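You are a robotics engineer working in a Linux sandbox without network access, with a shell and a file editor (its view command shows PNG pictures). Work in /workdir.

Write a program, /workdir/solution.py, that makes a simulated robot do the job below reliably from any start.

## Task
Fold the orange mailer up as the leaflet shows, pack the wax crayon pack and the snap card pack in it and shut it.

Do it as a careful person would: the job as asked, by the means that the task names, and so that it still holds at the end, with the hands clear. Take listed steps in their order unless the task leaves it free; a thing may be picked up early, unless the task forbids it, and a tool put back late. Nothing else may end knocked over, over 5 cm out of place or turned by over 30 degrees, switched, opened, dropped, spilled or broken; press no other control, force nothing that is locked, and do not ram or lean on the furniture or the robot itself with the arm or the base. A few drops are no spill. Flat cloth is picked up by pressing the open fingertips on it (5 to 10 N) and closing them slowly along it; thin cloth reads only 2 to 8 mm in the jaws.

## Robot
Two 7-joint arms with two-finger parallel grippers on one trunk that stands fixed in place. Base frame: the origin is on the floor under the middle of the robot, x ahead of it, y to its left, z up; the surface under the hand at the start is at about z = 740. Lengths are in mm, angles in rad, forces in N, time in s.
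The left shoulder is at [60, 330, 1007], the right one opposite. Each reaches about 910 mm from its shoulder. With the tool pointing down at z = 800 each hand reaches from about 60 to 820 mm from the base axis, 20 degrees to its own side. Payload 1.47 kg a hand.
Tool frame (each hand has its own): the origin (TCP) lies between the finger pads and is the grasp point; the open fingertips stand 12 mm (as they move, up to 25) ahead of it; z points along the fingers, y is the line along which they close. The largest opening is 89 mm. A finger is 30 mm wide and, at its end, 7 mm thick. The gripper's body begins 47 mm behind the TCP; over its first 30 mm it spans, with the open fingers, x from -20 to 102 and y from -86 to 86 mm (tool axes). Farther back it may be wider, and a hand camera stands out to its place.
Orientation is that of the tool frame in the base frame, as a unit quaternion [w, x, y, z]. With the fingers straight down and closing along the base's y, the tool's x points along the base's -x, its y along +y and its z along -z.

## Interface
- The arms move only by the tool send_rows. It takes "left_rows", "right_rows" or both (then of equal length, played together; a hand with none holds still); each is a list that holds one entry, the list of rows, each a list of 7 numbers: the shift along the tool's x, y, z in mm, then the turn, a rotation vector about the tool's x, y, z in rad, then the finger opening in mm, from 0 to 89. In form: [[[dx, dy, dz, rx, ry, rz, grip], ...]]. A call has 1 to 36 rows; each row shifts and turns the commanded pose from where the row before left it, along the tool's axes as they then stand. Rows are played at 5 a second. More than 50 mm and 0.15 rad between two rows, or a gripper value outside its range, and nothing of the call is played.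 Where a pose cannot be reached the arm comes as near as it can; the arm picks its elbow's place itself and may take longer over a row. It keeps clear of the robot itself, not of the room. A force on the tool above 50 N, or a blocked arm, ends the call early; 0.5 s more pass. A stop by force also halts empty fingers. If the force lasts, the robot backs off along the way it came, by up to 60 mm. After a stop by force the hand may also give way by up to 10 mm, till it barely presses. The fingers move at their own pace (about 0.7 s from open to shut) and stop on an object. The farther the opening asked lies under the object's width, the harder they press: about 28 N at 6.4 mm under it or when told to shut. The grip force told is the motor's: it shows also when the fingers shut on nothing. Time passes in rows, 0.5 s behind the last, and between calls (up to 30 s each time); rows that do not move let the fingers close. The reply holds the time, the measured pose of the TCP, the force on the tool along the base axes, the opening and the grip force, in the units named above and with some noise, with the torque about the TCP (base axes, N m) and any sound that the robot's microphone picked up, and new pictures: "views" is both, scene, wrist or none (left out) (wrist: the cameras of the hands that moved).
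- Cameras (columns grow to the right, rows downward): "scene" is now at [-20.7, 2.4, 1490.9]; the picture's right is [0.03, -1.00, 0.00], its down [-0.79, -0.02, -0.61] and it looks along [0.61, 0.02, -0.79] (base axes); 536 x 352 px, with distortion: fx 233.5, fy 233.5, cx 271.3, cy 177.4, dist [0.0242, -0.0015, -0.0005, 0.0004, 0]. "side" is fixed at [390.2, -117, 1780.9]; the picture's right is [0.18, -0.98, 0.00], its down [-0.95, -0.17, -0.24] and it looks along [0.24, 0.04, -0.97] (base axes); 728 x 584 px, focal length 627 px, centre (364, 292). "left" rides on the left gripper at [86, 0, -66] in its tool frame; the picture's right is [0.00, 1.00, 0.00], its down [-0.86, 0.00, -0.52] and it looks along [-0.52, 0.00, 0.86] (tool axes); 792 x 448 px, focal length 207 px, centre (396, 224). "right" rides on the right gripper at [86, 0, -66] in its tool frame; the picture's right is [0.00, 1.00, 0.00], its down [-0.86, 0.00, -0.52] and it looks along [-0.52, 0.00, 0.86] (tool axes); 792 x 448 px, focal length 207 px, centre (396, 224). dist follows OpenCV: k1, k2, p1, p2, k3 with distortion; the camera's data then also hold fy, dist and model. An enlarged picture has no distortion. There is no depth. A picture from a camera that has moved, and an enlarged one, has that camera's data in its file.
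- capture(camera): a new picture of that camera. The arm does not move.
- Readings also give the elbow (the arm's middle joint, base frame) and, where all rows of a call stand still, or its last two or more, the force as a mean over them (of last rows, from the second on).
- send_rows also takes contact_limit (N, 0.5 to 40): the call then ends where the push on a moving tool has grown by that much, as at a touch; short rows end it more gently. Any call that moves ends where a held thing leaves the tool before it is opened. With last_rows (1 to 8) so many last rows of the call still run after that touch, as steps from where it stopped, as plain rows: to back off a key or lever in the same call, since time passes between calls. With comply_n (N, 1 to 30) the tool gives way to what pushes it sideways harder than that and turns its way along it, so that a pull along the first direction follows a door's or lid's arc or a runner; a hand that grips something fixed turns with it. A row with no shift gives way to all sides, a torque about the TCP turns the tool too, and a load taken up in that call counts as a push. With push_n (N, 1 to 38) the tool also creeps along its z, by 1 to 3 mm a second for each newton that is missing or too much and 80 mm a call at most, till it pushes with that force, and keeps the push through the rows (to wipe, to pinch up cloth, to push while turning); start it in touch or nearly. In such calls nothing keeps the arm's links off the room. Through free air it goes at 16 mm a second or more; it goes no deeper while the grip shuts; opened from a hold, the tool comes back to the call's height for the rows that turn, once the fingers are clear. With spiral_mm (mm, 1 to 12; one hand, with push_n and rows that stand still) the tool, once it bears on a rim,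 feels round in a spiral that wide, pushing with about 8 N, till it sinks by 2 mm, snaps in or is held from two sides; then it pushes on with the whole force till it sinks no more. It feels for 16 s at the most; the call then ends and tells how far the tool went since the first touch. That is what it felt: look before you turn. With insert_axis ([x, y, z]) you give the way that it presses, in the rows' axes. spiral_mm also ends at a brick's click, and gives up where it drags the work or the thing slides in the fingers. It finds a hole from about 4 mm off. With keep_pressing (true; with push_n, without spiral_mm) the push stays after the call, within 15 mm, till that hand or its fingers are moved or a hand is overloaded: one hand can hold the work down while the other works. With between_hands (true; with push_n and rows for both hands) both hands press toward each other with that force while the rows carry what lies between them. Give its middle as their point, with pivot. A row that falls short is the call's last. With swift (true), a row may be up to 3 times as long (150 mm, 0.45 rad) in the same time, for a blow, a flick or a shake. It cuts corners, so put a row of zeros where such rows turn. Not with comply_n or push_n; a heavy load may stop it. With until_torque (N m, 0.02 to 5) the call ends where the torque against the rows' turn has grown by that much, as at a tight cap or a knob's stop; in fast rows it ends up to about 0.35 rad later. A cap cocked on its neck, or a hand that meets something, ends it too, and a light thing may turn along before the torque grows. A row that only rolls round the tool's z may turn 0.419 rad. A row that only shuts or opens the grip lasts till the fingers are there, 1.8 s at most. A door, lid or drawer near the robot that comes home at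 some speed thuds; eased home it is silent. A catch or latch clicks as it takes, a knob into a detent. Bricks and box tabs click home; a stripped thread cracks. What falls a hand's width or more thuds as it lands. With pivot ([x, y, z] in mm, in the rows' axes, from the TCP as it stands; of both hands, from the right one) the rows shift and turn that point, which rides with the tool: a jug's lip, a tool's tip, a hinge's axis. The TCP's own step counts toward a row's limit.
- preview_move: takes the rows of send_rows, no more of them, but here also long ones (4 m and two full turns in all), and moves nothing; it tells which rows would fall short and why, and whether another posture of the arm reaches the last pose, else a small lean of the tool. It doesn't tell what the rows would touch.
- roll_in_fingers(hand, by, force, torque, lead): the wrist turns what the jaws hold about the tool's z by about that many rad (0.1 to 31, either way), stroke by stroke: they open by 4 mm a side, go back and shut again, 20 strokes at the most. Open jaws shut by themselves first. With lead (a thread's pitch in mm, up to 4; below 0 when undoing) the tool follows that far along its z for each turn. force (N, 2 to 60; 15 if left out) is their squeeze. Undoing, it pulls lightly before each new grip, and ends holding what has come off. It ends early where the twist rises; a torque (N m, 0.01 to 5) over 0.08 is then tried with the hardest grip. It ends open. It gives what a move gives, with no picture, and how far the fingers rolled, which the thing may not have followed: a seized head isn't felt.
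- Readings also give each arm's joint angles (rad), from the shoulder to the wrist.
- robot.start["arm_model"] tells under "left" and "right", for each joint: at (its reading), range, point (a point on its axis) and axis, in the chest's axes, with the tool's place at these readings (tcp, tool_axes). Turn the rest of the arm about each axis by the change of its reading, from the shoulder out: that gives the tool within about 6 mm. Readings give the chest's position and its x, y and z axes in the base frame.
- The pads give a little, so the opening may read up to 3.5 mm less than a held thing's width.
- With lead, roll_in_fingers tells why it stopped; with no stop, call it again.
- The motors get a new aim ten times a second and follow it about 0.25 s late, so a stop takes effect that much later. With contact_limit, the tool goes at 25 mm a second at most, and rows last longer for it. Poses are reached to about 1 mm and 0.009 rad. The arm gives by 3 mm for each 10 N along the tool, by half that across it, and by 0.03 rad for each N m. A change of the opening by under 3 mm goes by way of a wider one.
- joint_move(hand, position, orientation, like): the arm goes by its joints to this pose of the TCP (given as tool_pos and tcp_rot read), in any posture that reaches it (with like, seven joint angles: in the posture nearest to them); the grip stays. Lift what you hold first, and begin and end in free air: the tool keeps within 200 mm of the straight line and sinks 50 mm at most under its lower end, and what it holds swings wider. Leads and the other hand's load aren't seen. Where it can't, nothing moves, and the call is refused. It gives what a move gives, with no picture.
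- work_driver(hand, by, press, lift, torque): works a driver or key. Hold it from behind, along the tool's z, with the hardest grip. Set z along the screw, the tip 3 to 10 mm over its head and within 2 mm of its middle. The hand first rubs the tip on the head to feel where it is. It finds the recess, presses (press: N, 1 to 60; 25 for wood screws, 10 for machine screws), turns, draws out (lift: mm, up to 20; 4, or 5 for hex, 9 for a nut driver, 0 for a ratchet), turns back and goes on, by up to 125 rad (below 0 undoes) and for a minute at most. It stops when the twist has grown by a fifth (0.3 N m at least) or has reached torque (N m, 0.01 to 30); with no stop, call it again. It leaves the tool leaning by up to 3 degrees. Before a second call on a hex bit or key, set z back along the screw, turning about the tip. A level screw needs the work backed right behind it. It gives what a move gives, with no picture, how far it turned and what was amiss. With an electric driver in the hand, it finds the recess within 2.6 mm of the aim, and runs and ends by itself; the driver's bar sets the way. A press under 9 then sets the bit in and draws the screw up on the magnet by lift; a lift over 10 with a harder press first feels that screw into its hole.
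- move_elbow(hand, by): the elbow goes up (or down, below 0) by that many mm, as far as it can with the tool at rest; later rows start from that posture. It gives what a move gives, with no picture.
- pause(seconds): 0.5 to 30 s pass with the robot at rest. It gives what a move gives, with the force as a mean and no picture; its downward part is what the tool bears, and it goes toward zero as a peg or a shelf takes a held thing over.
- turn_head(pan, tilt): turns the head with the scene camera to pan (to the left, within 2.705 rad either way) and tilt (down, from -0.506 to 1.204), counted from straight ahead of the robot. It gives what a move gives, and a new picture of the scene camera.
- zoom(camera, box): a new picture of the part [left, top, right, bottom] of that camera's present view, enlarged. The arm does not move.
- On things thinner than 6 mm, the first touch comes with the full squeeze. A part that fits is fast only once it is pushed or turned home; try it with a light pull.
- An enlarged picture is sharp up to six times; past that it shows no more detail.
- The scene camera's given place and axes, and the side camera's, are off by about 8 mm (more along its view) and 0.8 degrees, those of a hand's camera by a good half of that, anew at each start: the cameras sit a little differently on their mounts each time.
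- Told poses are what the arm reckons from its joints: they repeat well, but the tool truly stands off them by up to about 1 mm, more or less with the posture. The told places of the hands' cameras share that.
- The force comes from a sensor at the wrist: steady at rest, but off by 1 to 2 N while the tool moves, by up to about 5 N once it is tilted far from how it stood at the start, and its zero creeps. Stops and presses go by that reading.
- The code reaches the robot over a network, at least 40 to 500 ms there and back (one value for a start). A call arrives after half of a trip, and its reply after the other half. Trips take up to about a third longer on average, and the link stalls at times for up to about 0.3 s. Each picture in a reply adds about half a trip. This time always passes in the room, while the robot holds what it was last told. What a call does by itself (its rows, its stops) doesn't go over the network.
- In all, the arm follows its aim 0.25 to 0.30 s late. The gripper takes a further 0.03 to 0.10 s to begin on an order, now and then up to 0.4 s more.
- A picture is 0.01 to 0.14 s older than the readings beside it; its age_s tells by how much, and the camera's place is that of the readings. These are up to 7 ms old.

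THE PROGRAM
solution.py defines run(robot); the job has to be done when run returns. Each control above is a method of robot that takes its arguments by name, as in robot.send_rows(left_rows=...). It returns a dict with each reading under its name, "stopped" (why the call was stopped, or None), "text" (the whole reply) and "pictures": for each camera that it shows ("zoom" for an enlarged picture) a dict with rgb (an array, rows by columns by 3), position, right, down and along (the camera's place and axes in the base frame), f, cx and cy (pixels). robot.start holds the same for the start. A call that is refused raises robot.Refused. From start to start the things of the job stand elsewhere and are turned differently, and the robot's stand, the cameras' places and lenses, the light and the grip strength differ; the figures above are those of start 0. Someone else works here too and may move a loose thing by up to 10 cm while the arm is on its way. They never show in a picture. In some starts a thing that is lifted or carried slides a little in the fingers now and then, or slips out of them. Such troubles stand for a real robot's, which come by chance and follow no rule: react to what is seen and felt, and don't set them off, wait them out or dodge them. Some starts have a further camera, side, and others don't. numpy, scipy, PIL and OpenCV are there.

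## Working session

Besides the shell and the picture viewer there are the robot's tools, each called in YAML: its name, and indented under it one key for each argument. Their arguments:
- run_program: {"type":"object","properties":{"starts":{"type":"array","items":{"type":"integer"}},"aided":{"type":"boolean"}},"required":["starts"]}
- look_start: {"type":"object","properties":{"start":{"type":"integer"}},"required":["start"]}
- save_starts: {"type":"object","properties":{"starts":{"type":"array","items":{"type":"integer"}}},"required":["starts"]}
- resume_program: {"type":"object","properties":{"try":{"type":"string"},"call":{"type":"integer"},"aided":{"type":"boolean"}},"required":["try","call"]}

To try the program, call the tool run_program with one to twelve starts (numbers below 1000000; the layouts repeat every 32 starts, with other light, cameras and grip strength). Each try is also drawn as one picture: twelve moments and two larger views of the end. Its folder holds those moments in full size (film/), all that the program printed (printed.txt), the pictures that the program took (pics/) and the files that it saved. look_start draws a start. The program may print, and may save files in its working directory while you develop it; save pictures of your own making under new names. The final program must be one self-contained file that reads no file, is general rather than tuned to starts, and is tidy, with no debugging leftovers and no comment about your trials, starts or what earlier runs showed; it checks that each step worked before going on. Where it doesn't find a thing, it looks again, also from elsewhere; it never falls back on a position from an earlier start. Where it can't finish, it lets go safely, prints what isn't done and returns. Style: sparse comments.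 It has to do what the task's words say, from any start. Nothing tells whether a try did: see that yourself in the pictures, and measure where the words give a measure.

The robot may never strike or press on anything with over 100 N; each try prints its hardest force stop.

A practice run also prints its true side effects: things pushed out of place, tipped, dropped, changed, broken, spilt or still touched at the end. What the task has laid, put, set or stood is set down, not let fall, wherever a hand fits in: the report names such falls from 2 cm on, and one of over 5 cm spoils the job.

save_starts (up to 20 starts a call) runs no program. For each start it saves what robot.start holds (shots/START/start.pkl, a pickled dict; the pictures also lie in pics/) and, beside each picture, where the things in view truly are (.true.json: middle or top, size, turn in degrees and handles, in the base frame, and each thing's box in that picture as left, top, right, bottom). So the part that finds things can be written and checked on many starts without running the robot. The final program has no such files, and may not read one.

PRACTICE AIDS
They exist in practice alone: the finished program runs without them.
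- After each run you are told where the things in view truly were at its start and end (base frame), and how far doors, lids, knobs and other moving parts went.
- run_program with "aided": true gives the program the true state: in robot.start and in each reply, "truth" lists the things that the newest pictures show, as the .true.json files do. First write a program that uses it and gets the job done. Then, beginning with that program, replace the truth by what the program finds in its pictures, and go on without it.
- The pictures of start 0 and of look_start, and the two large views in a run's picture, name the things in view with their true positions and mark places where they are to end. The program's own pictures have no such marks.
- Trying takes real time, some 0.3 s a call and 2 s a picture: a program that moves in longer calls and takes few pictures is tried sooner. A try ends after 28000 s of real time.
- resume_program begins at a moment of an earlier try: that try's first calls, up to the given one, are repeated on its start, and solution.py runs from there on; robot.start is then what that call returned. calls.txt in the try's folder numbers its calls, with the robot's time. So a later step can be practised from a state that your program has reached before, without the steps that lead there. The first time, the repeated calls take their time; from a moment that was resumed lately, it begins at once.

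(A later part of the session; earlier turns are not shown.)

```bash
cd /workdir && ls && cat mk.sh && wc -l dev/*.py && cat dev/core.py dev/devtools.py
```

```text
__pycache__
dev
mk.sh
pics
runs
shots
show.sh
solution.py
start0
tmp
#!/bin/bash
# mk.sh [run call stage [until]]
cd /workdir; cat dev/{core,devtools,sight,scene,cage,walls,sides,packs,lid,job}.py > solution.py
if [ -n "$1" ]; then python3 - "$@" <<'P'
import sys,pickle,glob
r=pickle.load(open(glob.glob(f'/workdir/runs/{sys.argv[1]}*/state_{sys.argv[2]}.pkl')[0],'rb')); r['stage']=int(sys.argv[3])
if len(sys.argv)>4: r['until']=int(sys.argv[4])
open('/workdir/solution.py','a').write(f'\nRESUME = {r!r}\n')
P
fi
python3 -m py_compile solution.py
  103 dev/cage.py
  257 dev/core.py
   64 dev/devtools.py
  126 dev/job.py
  104 dev/lid.py
  112 dev/packs.py
  163 dev/scene.py
  112 dev/sides.py
  200 dev/sight.py
   33 dev/util.py
  103 dev/walls.py
 1377 total
import numpy as np
import cv2
from scipy.ndimage import map_coordinates
from scipy.spatial.transform import Rotation

HANDS = ('left', 'right')
UP = np.array([0.0, 0.0, 1.0])
TABLE, CARD = 740.0, 2.5
ORANGE = (6, 31, 0.58, (1, -1, 0))
GIVE = 0.46  # mm that a hand yields for each newton


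class Failure(Exception):
    """The job can't be finished."""


class Snag(Exception):
    """A step went wrong and may be tried again."""


def unit(v):
    v = np.asarray(v, float)
    return v / np.linalg.norm(v)


def turn(vector):
    return Rotation.from_rotvec(vector).as_matrix()


def turn_vector(R):
    return Rotation.from_matrix(R).as_rotvec()


def axes(z, x):
    z = unit(z)
    x = unit(np.asarray(x, float) - z * (z @ x))
    return np.stack([x, np.cross(z, x), z], 1)


def cos(degrees):
    return np.cos(np.radians(degrees))


def sin(degrees):
    return np.sin(np.radians(degrees))


def wrap(degrees):
    return (degrees + 180) % 360 - 180


def steps(a, b, size):
    return np.linspace(a, b, max(1, int(np.ceil(abs(b - a) / size))) + 1)[1:]


def other(hand):
    return HANDS[hand == 'left']


def side_of(hand):
    return 1 if hand == 'left' else -1


def tip_reach(grip):
    """How far the fingertips stand ahead of the TCP at this opening."""
    return np.sqrt(55.0 ** 2 - (grip / 2 - 9) ** 2) - 29.9


def at_tip(tip, R, grip=0, x=0, y=0):
    """The pose that puts the point (x, y) of the fingertips' plane at tip."""
    return np.asarray(tip, float) - R @ [x, y, tip_reach(grip)], R, grip


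def raised(pose, height):
    return pose[0] + height * UP, pose[1], pose[2]


def landing(pose, depth):
    """Poses that slow down to a pose from above and go on by depth."""
    return [raised(pose, h) for h in (35, 16, 8, 5, 3, 1.5, 0, *steps(0, -depth, 2.5))]


class Frame:
    """Mailer axes: u along the front wall, v toward the lid, z up from the table."""

    def __init__(self, origin, yaw, mirror=1):
        self.origin, self.yaw, self.mirror = np.array(origin, float), yaw, mirror
        self.R = turn(UP * np.radians(yaw)) * [mirror, 1, 1]

    def point(self, *p):
        return self.origin + self.way(*p)

    def way(self, *d):
        return self.R @ np.ravel(d)

    def local(self, p):
        return (np.asarray(p) - self.origin) @ self.R

    def tool(self, z, x):
        return axes(self.way(z), self.way(x))

    def facing(self, direction):
        """The same frame, mirrored if need be so that u points this way."""
        return Frame(self.origin, self.yaw, self.mirror * np.sign(self.R[:, 0] @ direction))


def lane_at(F, point, along, x):
    """How far along a way in the mailer one has to go from a point to come to this x of the base."""
    return (x - F.point(point)[0]) / F.way(along)[0]


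class Chain:
    """Kinematics of one arm, used to choose postures away from the joint limits."""

    def __init__(self, start, hand):
        model = start['arm_model'][hand]
        chest, place = np.array(start['chest axes'], float).T, np.array(start['chest position'], float)
        self.hand, self.at = hand, np.array(model['at'])
        self.low, self.high = np.array(model['range']).T
        self.points = np.array(model['point']) @ chest.T + place
        self.axes = np.array([unit(a) for a in np.array(model['axis']) @ chest.T])
        self.tcp = chest @ model['tcp'] + place
        self.tool = Rotation.from_matrix(chest @ np.array(model['tool_axes']).T).as_matrix()
        self.cross = [np.cross(np.eye(3), a) for a in self.axes]

    def forward(self, q):
        R, shift, points, ways = np.eye(3), np.zeros(3), np.empty((7, 3)), np.empty((7, 3))
        for i, (K, angle) in enumerate(zip(self.cross, q - self.at)):
            points[i], ways[i] = R @ self.points[i] + shift, R @ self.axes[i]
            R = R @ (np.eye(3) + np.sin(angle) * K + (1 - np.cos(angle)) * K @ K)
            shift = points[i] - R @ self.points[i]
        return R @ self.tcp + shift, R @ self.tool, points, ways

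    def solve(self, p, R, q, rest):
        for i in range(40):
            at, now, points, ways = self.forward(q)
            error = np.r_[(p - at) / 300, turn_vector(R @ now.T)]
            if i > 8 and np.linalg.norm(error) < 1e-3:
                break
            J = np.vstack([np.cross(ways, at - points).T / 300, ways.T])
            change = J.T @ np.linalg.solve(J @ J.T + 2e-3 * np.eye(6), error)
            if i < 8:
                change += (np.eye(7) - np.linalg.pinv(J) @ J) @ (0.3 * (rest - q))
            q = np.clip(q + change * min(1, 0.5 / max(1e-9, abs(change).max())), self.low + 0.03, self.high - 0.03)
        return q, np.linalg.norm(error)

    def posture(self, p, R):
        """The best joint angles for a pose, and by how much they miss it."""
        reach = p - self.points[0]
        rest = np.array([-side_of(self.hand) * np.arctan2(reach[1], reach[0]), 0.3, 0, 1.6, 0, 1.2, 0])
        found = [self.solve(p, R, rest + [0, 0, 0, 0, q5, 0, q7], rest) for q7 in (0, -2, 2) for q5 in (0, -1.2, 1.2)]

        def cost(item):
            q, error = item
            return (100 * (error > 2e-3) + error + abs(q[2]) + 0.5 * abs(q[4]) + 0.3 * abs(q[6])
                    + 3 * max(0, abs(q[6]) - 2.6) + 2 * (q[5] < 0))
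        return min(found, key=cost)


class Arms:
    """Moves the hands through absolute poses (position, axes, opening)."""

    def __init__(self, robot):
        self.robot, self.last, self.clicks = robot, robot.start, 0
        self.chains = {h: Chain(robot.start, h) for h in HANDS}
        self.aim = {h: (*self.pose(h), float(np.clip(self.opening(h), 0, 89))) for h in HANDS}

    def pose(self, hand):
        w, x, y, z = self.last[hand + '_tcp_rot']
        return np.array(self.last[hand + '_tool_pos'], float), Rotation.from_quat([x, y, z, w]).as_matrix()

    def tip(self, hand):
        p, R = self.pose(hand)
        return p + R[:, 2] * tip_reach(self.opening(hand))

    def force(self, hand):
        return np.array(self.last[hand + '_contact_force'], float)

    def opening(self, hand):
        return self.last[hand + '_opening']

    def note(self, reply):
        self.last = reply
        self.clicks += reply['text'].partition('heard:')[2].count('click')
        return reply

    def wait(self, seconds):
        self.note(self.robot.pause(seconds=seconds))

    def path(self, hand, poses, step=45, angle=0.14):
        p, R, grip = self.aim[hand]
        path = []
        for q, Q, opening in poses:
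            twist = turn_vector(R.T @ Q)
            count = max(np.linalg.norm(q - p) / step, np.linalg.norm(twist) / angle)
            path += [(p + (q - p) * k, R @ turn(twist * k), opening) for k in steps(0, 1, 1 / max(count, 1))]
            p, R = q, Q
        return path

    def play(self, paths, **options):
        """Plays the hands' paths together. With a contact limit, tells whether they ended at a touch."""
        length = max(map(len, paths.values()))
        for first in range(0, length, 36):
            rows = {}
            for hand, path in paths.items():
                rows[hand + '_rows'] = [[]]
                for i in range(first, min(first + 36, length)):
                    (p, R, _), (q, Q, grip) = self.aim[hand], path[min(i, len(path) - 1)]
                    rows[hand + '_rows'][0].append([*map(float, (*R.T @ (q - p), *turn_vector(R.T @ Q), grip))])
                    self.aim[hand] = q, Q, grip
            reply = self.note(self.robot.send_rows(**rows, **options))
            if reply['stopped'] or 'out of reach' in reply['text']:
                short = max(np.linalg.norm(self.pose(h)[0] - self.aim[h][0]) for h in paths)
                for hand in paths:
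                    self.aim[hand] = (*self.pose(hand), self.aim[hand][2])
                if reply['stopped'] and 'contact_limit' in options:
                    return True
                if reply['stopped'] or short > 6:
                    raise Snag(reply['stopped'] or 'a pose is out of reach')
        return False

    def go(self, hand, *poses, step=45, angle=0.14, **options):
        return self.play({hand: self.path(hand, poses, step, angle)}, **options)

    def shifted(self, hand, by=(0, 0, 0), grip=None):
        p, R, opening = self.aim[hand]
        return p + by, R, opening if grip is None else grip

    def shift(self, hand, by=(0, 0, 0), grip=None, **options):
        return self.go(hand, self.shifted(hand, by, grip), **options)

    def grip(self, opening, *hands):
        poses = {h: [self.shifted(h, grip=opening)] for h in hands if self.aim[h][2] != opening}
        if poses:
            self.together(poses)

    def swing(self, hand, pose):
        """Goes to a pose in free air by the joints, in a posture with room to move on."""
        p, R, _ = pose
        x, y, z, w = map(float, Rotation.from_matrix(R).as_quat())
        like = self.chains[hand].posture(p, R)[0]
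        self.note(self.robot.joint_move(hand=hand, position=[*map(float, p)], orientation=[w, x, y, z],
                                        like=[*map(float, like)]))
        self.aim[hand] = p, R, self.aim[hand][2]
        if self.last['stopped']:
            self.aim[hand] = (*self.pose(hand), self.aim[hand][2])
            raise Snag(self.last['stopped'])

    def together(self, poses, step=45, angle=0.14, **options):
        return self.play({h: self.path(h, p, step, angle) for h, p in poses.items()}, **options)

    def press(self, hand, pose, newtons):
        """Comes down on the card at this pose and bears on it."""
        self.go(hand, *landing(pose, GIVE * newtons))
        for _ in range(2):
            force = self.force(hand)
            self.shift(hand, np.clip([*0.25 * force[:2], GIVE * (force[2] - newtons)], -4, 4))

# ---- dev tools
import time, re, builtins, pickle, base64, zlib
np.set_printoptions(precision=1, suppress=True, linewidth=200)
_log = open('log.txt', 'w', buffering=1)
TRUTH = {}
RESUME = None
def log(*a): builtins.print(re.sub(r'\[ +', '[', re.sub(' +', ' ', ' '.join(map(str, a)))), file=_log)
SHORT={'front wall':'FW','back wall':'BW','left front ear':'LFE','right front ear':'RFE','left back ear':'LBE','right back ear':'RBE','left outer wall':'LO','right outer wall':'RO','left wall top':'LT','right wall top':'RT','left inner wall':'LI','right inner wall':'RI','left lid wing':'LW','right lid wing':'RW','tuck flap':'TF'}
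MINE=['FW','BW','lid','TF','RO','RT','RI','RFE','RBE','RW','LO','LT','LI','LFE','LBE','LW']
def true_angles(): return {SHORT.get(n[14:],n[14:]):t['now'] for n,t in TRUTH.items() if 'now' in t}
def ang():
    s=''; m=TRUTH.get('orange mailer')
    if m: s+='%d,%d,%d y%d t%d | '%(*m['centre'],m['yaw'],m['tilt'])
    now=true_angles(); s+=' '.join('%s=%.0f'%(n,a) for n,a in sorted(now.items()) if abs(a-ang.told.get(n,0))>2.5)
    ang.told.update({n:a for n,a in now.items() if abs(a-ang.told.get(n,0))>2.5})
    return s
ang.told={}
def st(A,F,tag='',hands=HANDS):
    r=A.last; s='%s c%d'%(tag,A.robot.n)
    for h in hands:
        e=np.linalg.norm(A.pose(h)[0]-A.aim[h][0])
        s+=' %s%s F%s'%(h[0].upper(),np.round(F.local(A.tip(h))).astype(int),np.round(A.force(h)@F.R).astype(int))+(' e%.0f'%e if e>2 else '')+(' o%.1f'%A.opening(h) if A.opening(h)>0.5 else '')
    log(s,'|',ang())
def pack_error(pack,place):
    t=TRUTH.get(pack.name)
    return t and 'err %s z%d t%d'%(np.r_[place[:2]-t['centre'][:2],wrap(2*(place[2]-t['yaw']))/2],t['centre'][2],t['tilt'])
def report(S,values,sighting):
    m=TRUTH.get('orange mailer'); now=true_angles()
    err=m and np.r_[values[:2]-m['centre'][:2],wrap(values[2]-m['yaw'])]
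    log('  look',values[:3],'%.3f'%sighting.misfit(values,1),'err',err,' '.join('%s=%.0f(%.0f)'%(n,a,now.get(n,np.nan)) for n,a in zip(MINE,values[3:]) if (abs(a-now[n])>5 if n in now else abs(a)>5)))
class Spy:
    def __init__(self, robot):
        self.r=robot; self.start=robot.start; self.n=RESUME['n'] if RESUME else 0; self.Refused=robot.Refused
        TRUTH.update({t['name']:t for t in robot.start.get('truth',[])})
    def __getattr__(self, name):
        def call(**k):
            r=getattr(self.r,name)(**k); self.n+=1
            new={t['name']:t for t in r.get('truth',[])}
            for n in ('orange mailer','snap card pack','wax crayon pack'):
                if n in new and n in TRUTH and name!='send_rows' and np.linalg.norm(np.subtract(new[n]['centre'],TRUTH[n]['centre']))>15: log('JUMP',self.n,n,TRUTH[n]['centre'],new[n]['centre'])
            TRUTH.update(new)
            m=re.search(r'[^\n]*out of reach[^\n]*',r.get('text',''))
            if m: log('REACH',self.n,m.group(0)[:260],*[np.round(r[h+'_joint angles'],1) for h in HANDS])
            if r.get('stopped') and 'contact_limit' not in k: log('STOP',self.n,r['stopped'][:160])
            m=re.search(r'heard[^\n;]*',r.get('text',''))
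            if m: log('SOUND',self.n,m.group(0)[:160])
            if name=='capture': builtins.print(self.n,k['camera'],ang.told and repr({**true_angles(),'pose':TRUTH['orange mailer']['centre']+[TRUTH['orange mailer']['yaw']]}),file=open('captures.txt','a'))
            return r
        return call
def mark(job,tag):
    A,S=job.A,job.S
    log('MARK',tag,'call',A.robot.n,'t=%.0f'%A.last['t'],ang())
    pickle.dump(dict(n=A.robot.n,grips={h:float(A.aim[h][2]) for h in HANDS},mounts={h:m.tolist() for h,m in S.mounts.items()},values=S.values.tolist(),edge=float(S.edge),
        packs=[None if p.place is None else p.place.tolist() for p in (job.cards,job.crayons)]),open('state_%d.pkl'%A.robot.n,'wb'))
def resume(job,stages):
    if not RESUME: return stages
    A,S,r=job.A,job.S,RESUME
    A.last={**A.last,**A.robot.pause(seconds=0.5)}
    for h in HANDS: A.aim[h]=(*A.pose(h),r['grips'][h]); S.mounts[h][:]=r['mounts'][h]
    S.values,S.edge=np.array(r['values']),r['edge']
    for p,place in zip((job.cards,job.crayons),r['packs']): p.place=None if place is None else np.array(place)
    S.views=[S.view(h) for h in HANDS]
    return stages[r['stage']:r.get('until',99)]
```

```bash
cd /workdir && cat dev/sight.py dev/scene.py
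```

```text
def rectangle(u0, u1, v0, v1):
    return [(u0, v0), (u1, v0), (u1, v1), (u0, v1)]


def blank_panels():
    """For each panel: its parent, a point of its hinge, the way from the hinge into it, and its outline."""
    flap = [(77.5, 229), (77.5, 266.5), (76, 274), (71.6, 280.6), (65, 285), (57.5, 286.5)]
    wing = [(3, 0), (4, 8), (8, 17), (15, 27), (24, 35), (35, 44), (50, 54), (85, 54), (104, 0)]
    ear = [(90.3, 59), (142, 59), (142, 101), (117, 115.5), (90.3, 117)]
    panels = {'floor': (None, None, None, rectangle(-93, 93, -57, 57)),
              'front': ('floor', (0, -57), (0, -1), rectangle(-90.3, 90.3, -119, -57)),
              'back': ('floor', (0, 57), (0, 1), rectangle(-90.3, 90.3, 57, 119)),
              'lid': ('back', (0, 119), (0, 1), rectangle(-82.5, 82.5, 119, 229)),
              'flap': ('lid', (0, 229), (0, 1), flap + [(-u, v) for u, v in flap[::-1]])}
    for s in (1, -1):
        for name, parent, hinge, outline in (
                ('outer', 'floor', 93, rectangle(93, 156, -58, 58)),
                ('top', ('outer', s), 156, rectangle(156, 163, -54.5, 54.5)),
                ('inner', ('top', s), 163, [(163, -54), (223.5, -51), (226, -40), (226, 40), (223.5, 51), (163, 54)]),
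                ('front ear', 'front', 90.3, [(u, -v) for u, v in ear]),
                ('back ear', 'back', 90.3, ear),
                ('wing', 'lid', 82, [(82 + d, 119 + v) for v, d in wing])):
            panels[name, s] = parent, (s * hinge, 0), (s, 0), [(s * u, v) for u, v in outline]
    return panels


def prism(outline, height):
    """Points along the edges of a flat convex part."""
    corners = np.array(outline, float)
    ring = [a + (b - a) * k for a, b in zip(corners, np.roll(corners, -1, 0))
            for k in steps(0, 1, 5 / np.linalg.norm(b - a))]
    posts = [(*c, z) for c in corners for z in steps(0, height, 5)[:-1]]
    return np.array([(*p, z) for z in (0, height) for p in ring] + posts)


PANELS = blank_panels()
HINGES = list(PANELS)[1:]
CLOUDS = {name: prism(panel[3], CARD) for name, panel in PANELS.items()}


def placed(clouds, x, y, yaw, z=0):
    R = turn(UP * np.radians(yaw))
    return [cloud @ R.T + (x, y, TABLE + z) for cloud in clouds]


def mailer_parts(values):
    """The panels' points for x, y, yaw and the hinges' angles."""
    moves = {'floor': (np.eye(3), np.zeros(3))}
    for name, angle in zip(HINGES, values[3:]):
        parent, hinge, way, _ = PANELS[name]
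        R, shift = moves[parent]
        fold, pivot = turn(np.radians(angle) * np.array([way[1], -way[0], 0])), np.array([*hinge, CARD / 2])
        moves[name] = R @ fold, shift + R @ (pivot - fold @ pivot)
    return placed([CLOUDS[name] @ R.T + shift for name, (R, shift) in moves.items()], *values[:3])


def filled(mask):
    outlines = cv2.findContours(mask, cv2.RETR_EXTERNAL, cv2.CHAIN_APPROX_SIMPLE)[0]
    return cv2.drawContours(np.zeros_like(mask), outlines, -1, 1, -1)


def grown(mask, pixels):
    return cv2.dilate(mask, np.ones((2 * pixels + 1,) * 2, np.uint8))


def sample(image, pixels):
    return map_coordinates(image, [pixels[..., 1], pixels[..., 0]], output=float, order=1)


def slope(image, pixels, reach):
    change = np.stack([sample(image, pixels + d) - sample(image, pixels - d) for d in reach * np.eye(2)], 1)
    return change / (np.linalg.norm(change, axis=1, keepdims=True) + 1e-9)


class View:
    """A hand camera's picture at twice its size. The mount holds the camera's shift and turn from its told place."""

    def __init__(self, picture, mount):
        self.mount, self.position = mount, np.array(picture['position'], float)
        self.axes = np.array([picture[k] for k in ('right', 'down', 'along')], float).T
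        self.f, self.centre = 2 * picture['f'], 2 * np.array([picture['cx'], picture['cy']]) - 0.5
        self.rgb = cv2.resize(cv2.GaussianBlur(picture['rgb'].astype(np.float32) / 255, (0, 0), 0.6), None, fx=2, fy=2)
        self.hue, self.saturation, self.value = cv2.split(cv2.cvtColor(self.rgb, cv2.COLOR_RGB2HSV))
        self.size = np.array(self.hue.shape[::-1])
        self.pale = (self.saturation < 0.36) & (self.value > 0.3) & (self.hue > 38) & (self.hue < 140)

    def camera(self):
        return self.position + self.axes @ self.mount[:3], self.axes @ turn(np.radians(self.mount[3:]))

    def project(self, points):
        """Pixels; far outside the picture for points that aren't in front of the camera."""
        position, R = self.camera()
        local = (points - position) @ R
        depth = local[..., 2:]
        return np.where(depth > 15, self.f * local[..., :2] / np.maximum(depth, 15) + self.centre, -1e6)

    def on_plane(self, pixels, z):
        position, R = self.camera()
        rays = np.c_[(pixels - self.centre) / self.f, np.ones(len(pixels))] @ R.T
        return position + rays * (z - position[2]) / np.minimum(rays[:, 2:], -1e-3)

    def inside(self, pixels):
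        return ((pixels > 6) & (pixels < self.size - 7)).all(-1)

    def patch(self, colour):
        """The pixels of a colour, with their border put halfway up the change of colour."""
        low, high, saturation, mix = colour
        core = (self.hue > low) & (self.hue < high) & (self.saturation > saturation) & (self.value > 0.14)
        strength = self.rgb @ np.array(mix, np.float32)
        core = cv2.morphologyEx(np.uint8(core & (strength > 0.045)), cv2.MORPH_OPEN, np.ones((5, 5), np.uint8))
        return np.uint8(strength > 0.5 * grown(strength * core, 5)) & grown(core, 3)

    def draw(self, parts, shrink=1):
        image = np.zeros(self.size[::-1] // shrink, np.uint8)
        for part in parts:
            pixels = self.project(part)
            pixels = (pixels[pixels[:, 0] > -1e5] + 0.5) / shrink - 0.5
            if len(pixels) > 2:
                cv2.fillConvexPoly(image, cv2.convexHull(np.int32(np.round(pixels * 8))), 1, cv2.LINE_8, 3)
        return image


def pieces(mask, near):
    """The connected pieces of a mask that reach into another."""
    labels = cv2.connectedComponents(mask)[1]
    return np.uint8(np.isin(labels, labels[(near > 0) & (mask > 0)]))


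def largest(mask):
    count, labels, stats, _ = cv2.connectedComponentsWithStats(mask)
    return np.uint8(labels == 1 + np.argmax(stats[1:, 4])) if count > 1 else mask


def signed_distance(mask):
    out, inside = (cv2.distanceTransform(m, cv2.DIST_L2, cv2.DIST_MASK_PRECISE) for m in (1 - mask, mask))
    return np.where(mask, 0.5 - inside, out - 0.5)


class Sighting:
    """Fits a model, given as a function from values to convex parts, to its masks in some views."""

    def __init__(self, model, views, masks):
        self.model, self.views, self.masks = model, views, masks
        self.distances = [signed_distance(m) for m in masks]
        self.small = [(m[2::4, 2::4] > 0, v.pale[2::4, 2::4] & (m[2::4, 2::4] == 0)) for v, m in zip(views, masks)]

    def misfit(self, values, slack=0):
        """Area of the thing outside the model and of bare table inside it, as a share of the thing's area."""
        parts, wrong = self.model(values), 0
        for view, (seen, bare) in zip(self.views, self.small):
            drawn = view.draw(parts, 4)
            wrong += np.count_nonzero(seen & (grown(drawn, slack) == 0))
            wrong += np.count_nonzero(bare & (grown(1 - drawn, slack + 1) == 0))
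        return wrong / max(1, sum(np.count_nonzero(seen) for seen, _ in self.small))

    def search(self, values, strides):
        """Walks downhill on the misfit in ever shorter strides."""
        values, best = np.array(values, float), self.misfit(values)
        for scale in (1, 1, 0.5, 0.5, 0.25):
            for stride in np.diag(strides)[np.nonzero(strides)] * scale:
                for change in (stride, -stride):
                    while (misfit := self.misfit(values + change)) < best - 0.002:
                        values, best = values + change, misfit
        return values

    def outline(self, view, parts):
        """Which of the parts' points lie on their outline in this view, and its normals there."""
        drawn = filled(cv2.morphologyEx(view.draw(parts), cv2.MORPH_CLOSE, np.ones((5, 5), np.uint8)))
        pixels = view.project(np.vstack(parts))
        chosen = np.flatnonzero(view.inside(pixels))
        chosen = chosen[sample(drawn, pixels[chosen]) + sample(1 - grown(1 - drawn, 1), pixels[chosen]) < 1.8]
        return chosen, -slope(cv2.blur(np.float32(drawn), (7, 7)), pixels[chosen], 2)

    def refine(self, values, spread, mounts=()):
        """Draws the model's outline onto that of the masks. The cameras' mounts, if given, are adjusted too."""
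        count, prior = len(values), np.r_[values, np.zeros(6 * len(mounts))]
        spread = np.r_[spread, np.tile([5, 5, 7, 0.5, 0.5, 0.5], len(mounts))]
        free, state = np.flatnonzero(spread), np.concatenate([values, *mounts])

        def parts_at(state):
            for i, mount in enumerate(mounts):
                mount[:] = state[count + 6 * i:][:6]
            return self.model(state[:count])

        def pixels_at(state, outlines):
            points = np.vstack(parts_at(state))
            return [view.project(points[chosen]) for view, (chosen, _) in zip(self.views, outlines)]
        for reach in (40, 30, 22, 16, 12, 9, 7, 5, 4, 4):
            outlines = [self.outline(view, parts_at(state)) for view in self.views]
            pixels, normals = pixels_at(state, outlines), np.vstack([n for _, n in outlines])
            gaps = np.concatenate([sample(d, p) for d, p in zip(self.distances, pixels)])
            alike = (np.vstack([slope(d, p, 3) for d, p in zip(self.distances, pixels)]) * normals).sum(1) > 0.75
            weights = alike * np.maximum(0, 1 - (gaps / reach) ** 2) ** 2 / (2 + reach / 4) ** 2
            J = np.stack([((np.vstack(pixels_at(state + change, outlines)) - np.vstack(pixels)) * normals).sum(1)
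                          for change in 0.01 * np.eye(len(state))[free]], 1).clip(-1, 1) / 0.01
            state[free] -= np.linalg.solve(J.T * weights @ J + np.diag(spread[free] ** -2.0),
                                           J.T * weights @ gaps + (state - prior)[free] / spread[free] ** 2)
        parts_at(state)
        return state[:count]


class Pack:
    def __init__(self, name, size, colour, lean):
        self.name, self.size, self.colour, self.lean, self.place = name, size, colour, lean, None
        self.cloud = prism(rectangle(-size[0] / 2, size[0] / 2, -size[1] / 2, size[1] / 2), size[2])

    def parts(self, values):
        return placed([self.cloud], *values)

    def mask(self, view):
        mask = view.patch(self.colour)
        pixels = np.argwhere(mask)[:, ::-1]
        spots = view.on_plane(pixels, TABLE + 10)
        mask[tuple(pixels[(abs(spots[:, :2] - (580, 0)) > (400, 640)).any(1), ::-1].T)] = 0
        mask &= largest(grown(mask, 4))
        if mask.any():
            cv2.fillConvexPoly(mask, cv2.convexHull(cv2.findNonZero(mask)), 1)
        return mask

    def find(self, views, level=0):
        """Sets the place (x, y, yaw, level) of the pack if it is seen lying flat at this level."""
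        seen = sorted(((self.mask(v), v) for v in views), key=lambda item: item[0].sum(), reverse=True)
        seen = [(mask, view) for mask, view in seen[:2] if mask.sum() > max(300, 0.25 * seen[0][0].sum())]
        for count in range(len(seen), 0, -1):
            masks, views = zip(*seen[:count])
            sighting = Sighting(self.parts, views, masks)
            middle = views[0].on_plane(np.argwhere(masks[0])[:, ::-1], TABLE + level + self.size[2] / 2).mean(0)
            guesses = [sighting.refine(sighting.search([*middle[:2], yaw, level], [6, 6, 12, 0]), [20, 20, 20, 0])
                       for yaw in (0, 60, 120)]
            place = min(guesses, key=sighting.misfit)
            log('  pack', self.name[:4], place, '%.3f' % sighting.misfit(place, 1), pack_error(self, place))
            if sighting.misfit(place, 1) < 0.05:
                self.place = place
                return True
        return False


def watch_pose(hand, x, height):
    side = side_of(hand)
    return at_tip((x, 270 * side, TABLE + height), axes([0, -side * sin(35), -cos(35)], [1, 0, 0]))


def mailer_sighting(views):
    return Sighting(mailer_parts, views, [filled(largest(v.patch(ORANGE))) for v in views])


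def table_grid(x_step, y_step, width):
    x, y = np.meshgrid(np.arange(190, 1000, x_step), np.arange(-width, width, y_step), indexing='ij')
    return np.stack([x, y, np.full(x.shape, TABLE)], -1)


def orange_middle(sighting):
    grid = table_grid(5, 5, 600)
    seen = sum(sample(mask, view.project(grid)) for view, mask in zip(sighting.views, sighting.masks)) > 0.5
    return grid[seen].mean(0) if seen.sum() > 200 else None


def table_edge(views):
    """The x at which the dark floor gives way to the table."""
    grid, found = table_grid(1, 5, 380), []
    for view in views:
        pixels = view.project(grid)
        green, pale = sample(view.rgb[..., 1], pixels), sample(np.uint8(view.pale), pixels) > 0.5
        rise = green[6:-4] - green[:-10]
        rise *= (rise > 0.3 * (green[6:-4] + green[:-10] + 0.05)) & view.inside(pixels)[:-10] & pale[10:]
        found += list(grid[3:, 0, 0][rise.argmax(0)][rise.max(0) > 0.1])
    found = np.array(found)
    agreeing = max((found[abs(found - x) < 4] for x in found), key=len, default=[])
    return np.median(agreeing) if len(agreeing) > 25 else None


class Scene:
    """What the hand cameras have shown of the table, the mailer and the packs."""

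    def __init__(self, A):
        self.A, self.mounts = A, {h: np.zeros(6) for h in HANDS}
        self.values, self.edge, self.views, self.expected = None, None, [], {}

    def frame(self):
        return Frame([*self.values[:2], TABLE], self.values[2])

    def angle(self, *hinge):
        return self.values[3 + HINGES.index(hinge if len(hinge) > 1 else hinge[0])]

    def view(self, hand):
        return View(self.A.robot.capture(camera=hand)['pictures'][hand], self.mounts[hand])

    def watch(self, x, height):
        for hand in HANDS:
            self.A.swing(hand, watch_pose(hand, np.clip(x + 30, 420, 680), height))
        self.views = [self.view(h) for h in HANDS]
        return self.views

    def find_blank(self, views):
        sighting = mailer_sighting(views)
        middle = orange_middle(sighting)
        if middle is None:
            return None
        spread = np.r_[20, 20, 8, np.zeros(len(HINGES))]
        guesses = [sighting.search(np.r_[frame_at(middle, yaw).origin[:2], yaw, 0 * spread[3:]], spread)
                   for yaw in range(0, 360, 30)]
        values = sighting.refine(min(guesses, key=sighting.misfit), spread, [self.mounts[h] for h in HANDS])
        log('  blank', values[:3], '%.3f' % sighting.misfit(values, 1), *self.mounts.values())
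        return values if sighting.misfit(values, 1) < 0.02 else None

    def survey(self):
        """Finds the flat blank and the table's edge. Seen from two sides, the blank also calibrates the cameras."""
        for x, y in ((560, 170), (660, 240), (460, 240)):
            R = axes(-UP, [-1, 0, 0])
            self.A.together({h: [at_tip((x, y * side_of(h), TABLE + 270), R, 89)] for h in HANDS})
            first = [self.view(h) for h in HANDS]
            values = self.find_blank(first)
            if values is not None:
                self.A.grip(0, *HANDS)
                self.views = first + self.watch(values[0], 280)
                self.values, self.edge = self.find_blank(self.views), table_edge(self.views[2:])
                if self.values is not None and self.edge is not None:
                    return
        raise Failure("the mailer or the table's edge can't be seen")

    def expect(self, changes):
        """Notes what the step in hand will make of the hinges, or of the place (0, 1, 2)."""
        self.expected.update({k if k in (0, 1, 2) else 3 + HINGES.index(k): v for k, v in changes.items()})

    def match(self, views):
        sighting, changed = mailer_sighting(views), list(self.expected)
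        hoped, spread = self.values.copy(), np.r_[8, 8, 4, np.full(len(HINGES), 2.0)]
        hoped[changed], spread[changed] = list(self.expected.values()), 12
        values = sighting.refine(hoped, spread)
        if sighting.misfit(values, 1) > 0.004:
            log('  search', '%.3f' % sighting.misfit(values, 1))
            strides = np.r_[25, 25, 8, np.where(spread[3:] > 2, 25, 10)]
            guesses = [sighting.search(sighting.search(guess, strides * (np.arange(len(strides)) < 3)), strides)
                       for guess in (hoped, self.values, (hoped + self.values) / 2)]
            values = min([values] + [sighting.refine(g, np.maximum(spread, 6)) for g in guesses], key=sighting.misfit)
        report(self, values, sighting)
        return values if sighting.misfit(values, 1) < 0.03 else None

    def look(self):
        x = self.expected.get(0, self.values[0])
        for ahead, height in ((0, 280 if self.angle('back') < 45 else 220), (60, 320), (-50, 260)):
            values = self.match(self.watch(x + ahead, height))
            if values is not None:
                self.values, self.expected = values, {}
                return
        raise Failure("the mailer's shape can't be made out")

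    def glance(self, *hands):
        """Checks from close by that the mailer still lies where it was seen."""
        sighting = mailer_sighting([self.view(h) for h in hands])
        values = sighting.refine(self.values, np.r_[8, 8, 4, np.full(len(HINGES), 3.0)])
        log('  glance', values[:3] - self.values[:3], '%.3f' % sighting.misfit(values, 2))
        if sighting.misfit(values, 2) > 0.05 or (abs(values - self.values)[:3] > (7, 7, 4)).any():
            raise Snag('the mailer has been moved')

    def is_bare(self, spot, pack):
        """Whether there is only table, or this pack, around a spot."""
        disc = spot + [(r * cos(a), r * sin(a), 0) for r in (0, 25, 45, 62) for a in range(0, 360, 20)]
        bare = np.linalg.norm(disc[:, :2] - pack.place[:2], axis=1) < 72
        for view in self.views:
            bare |= sample(np.uint8(view.pale), view.project(disc)) > 0.5
        return bare.all()
```

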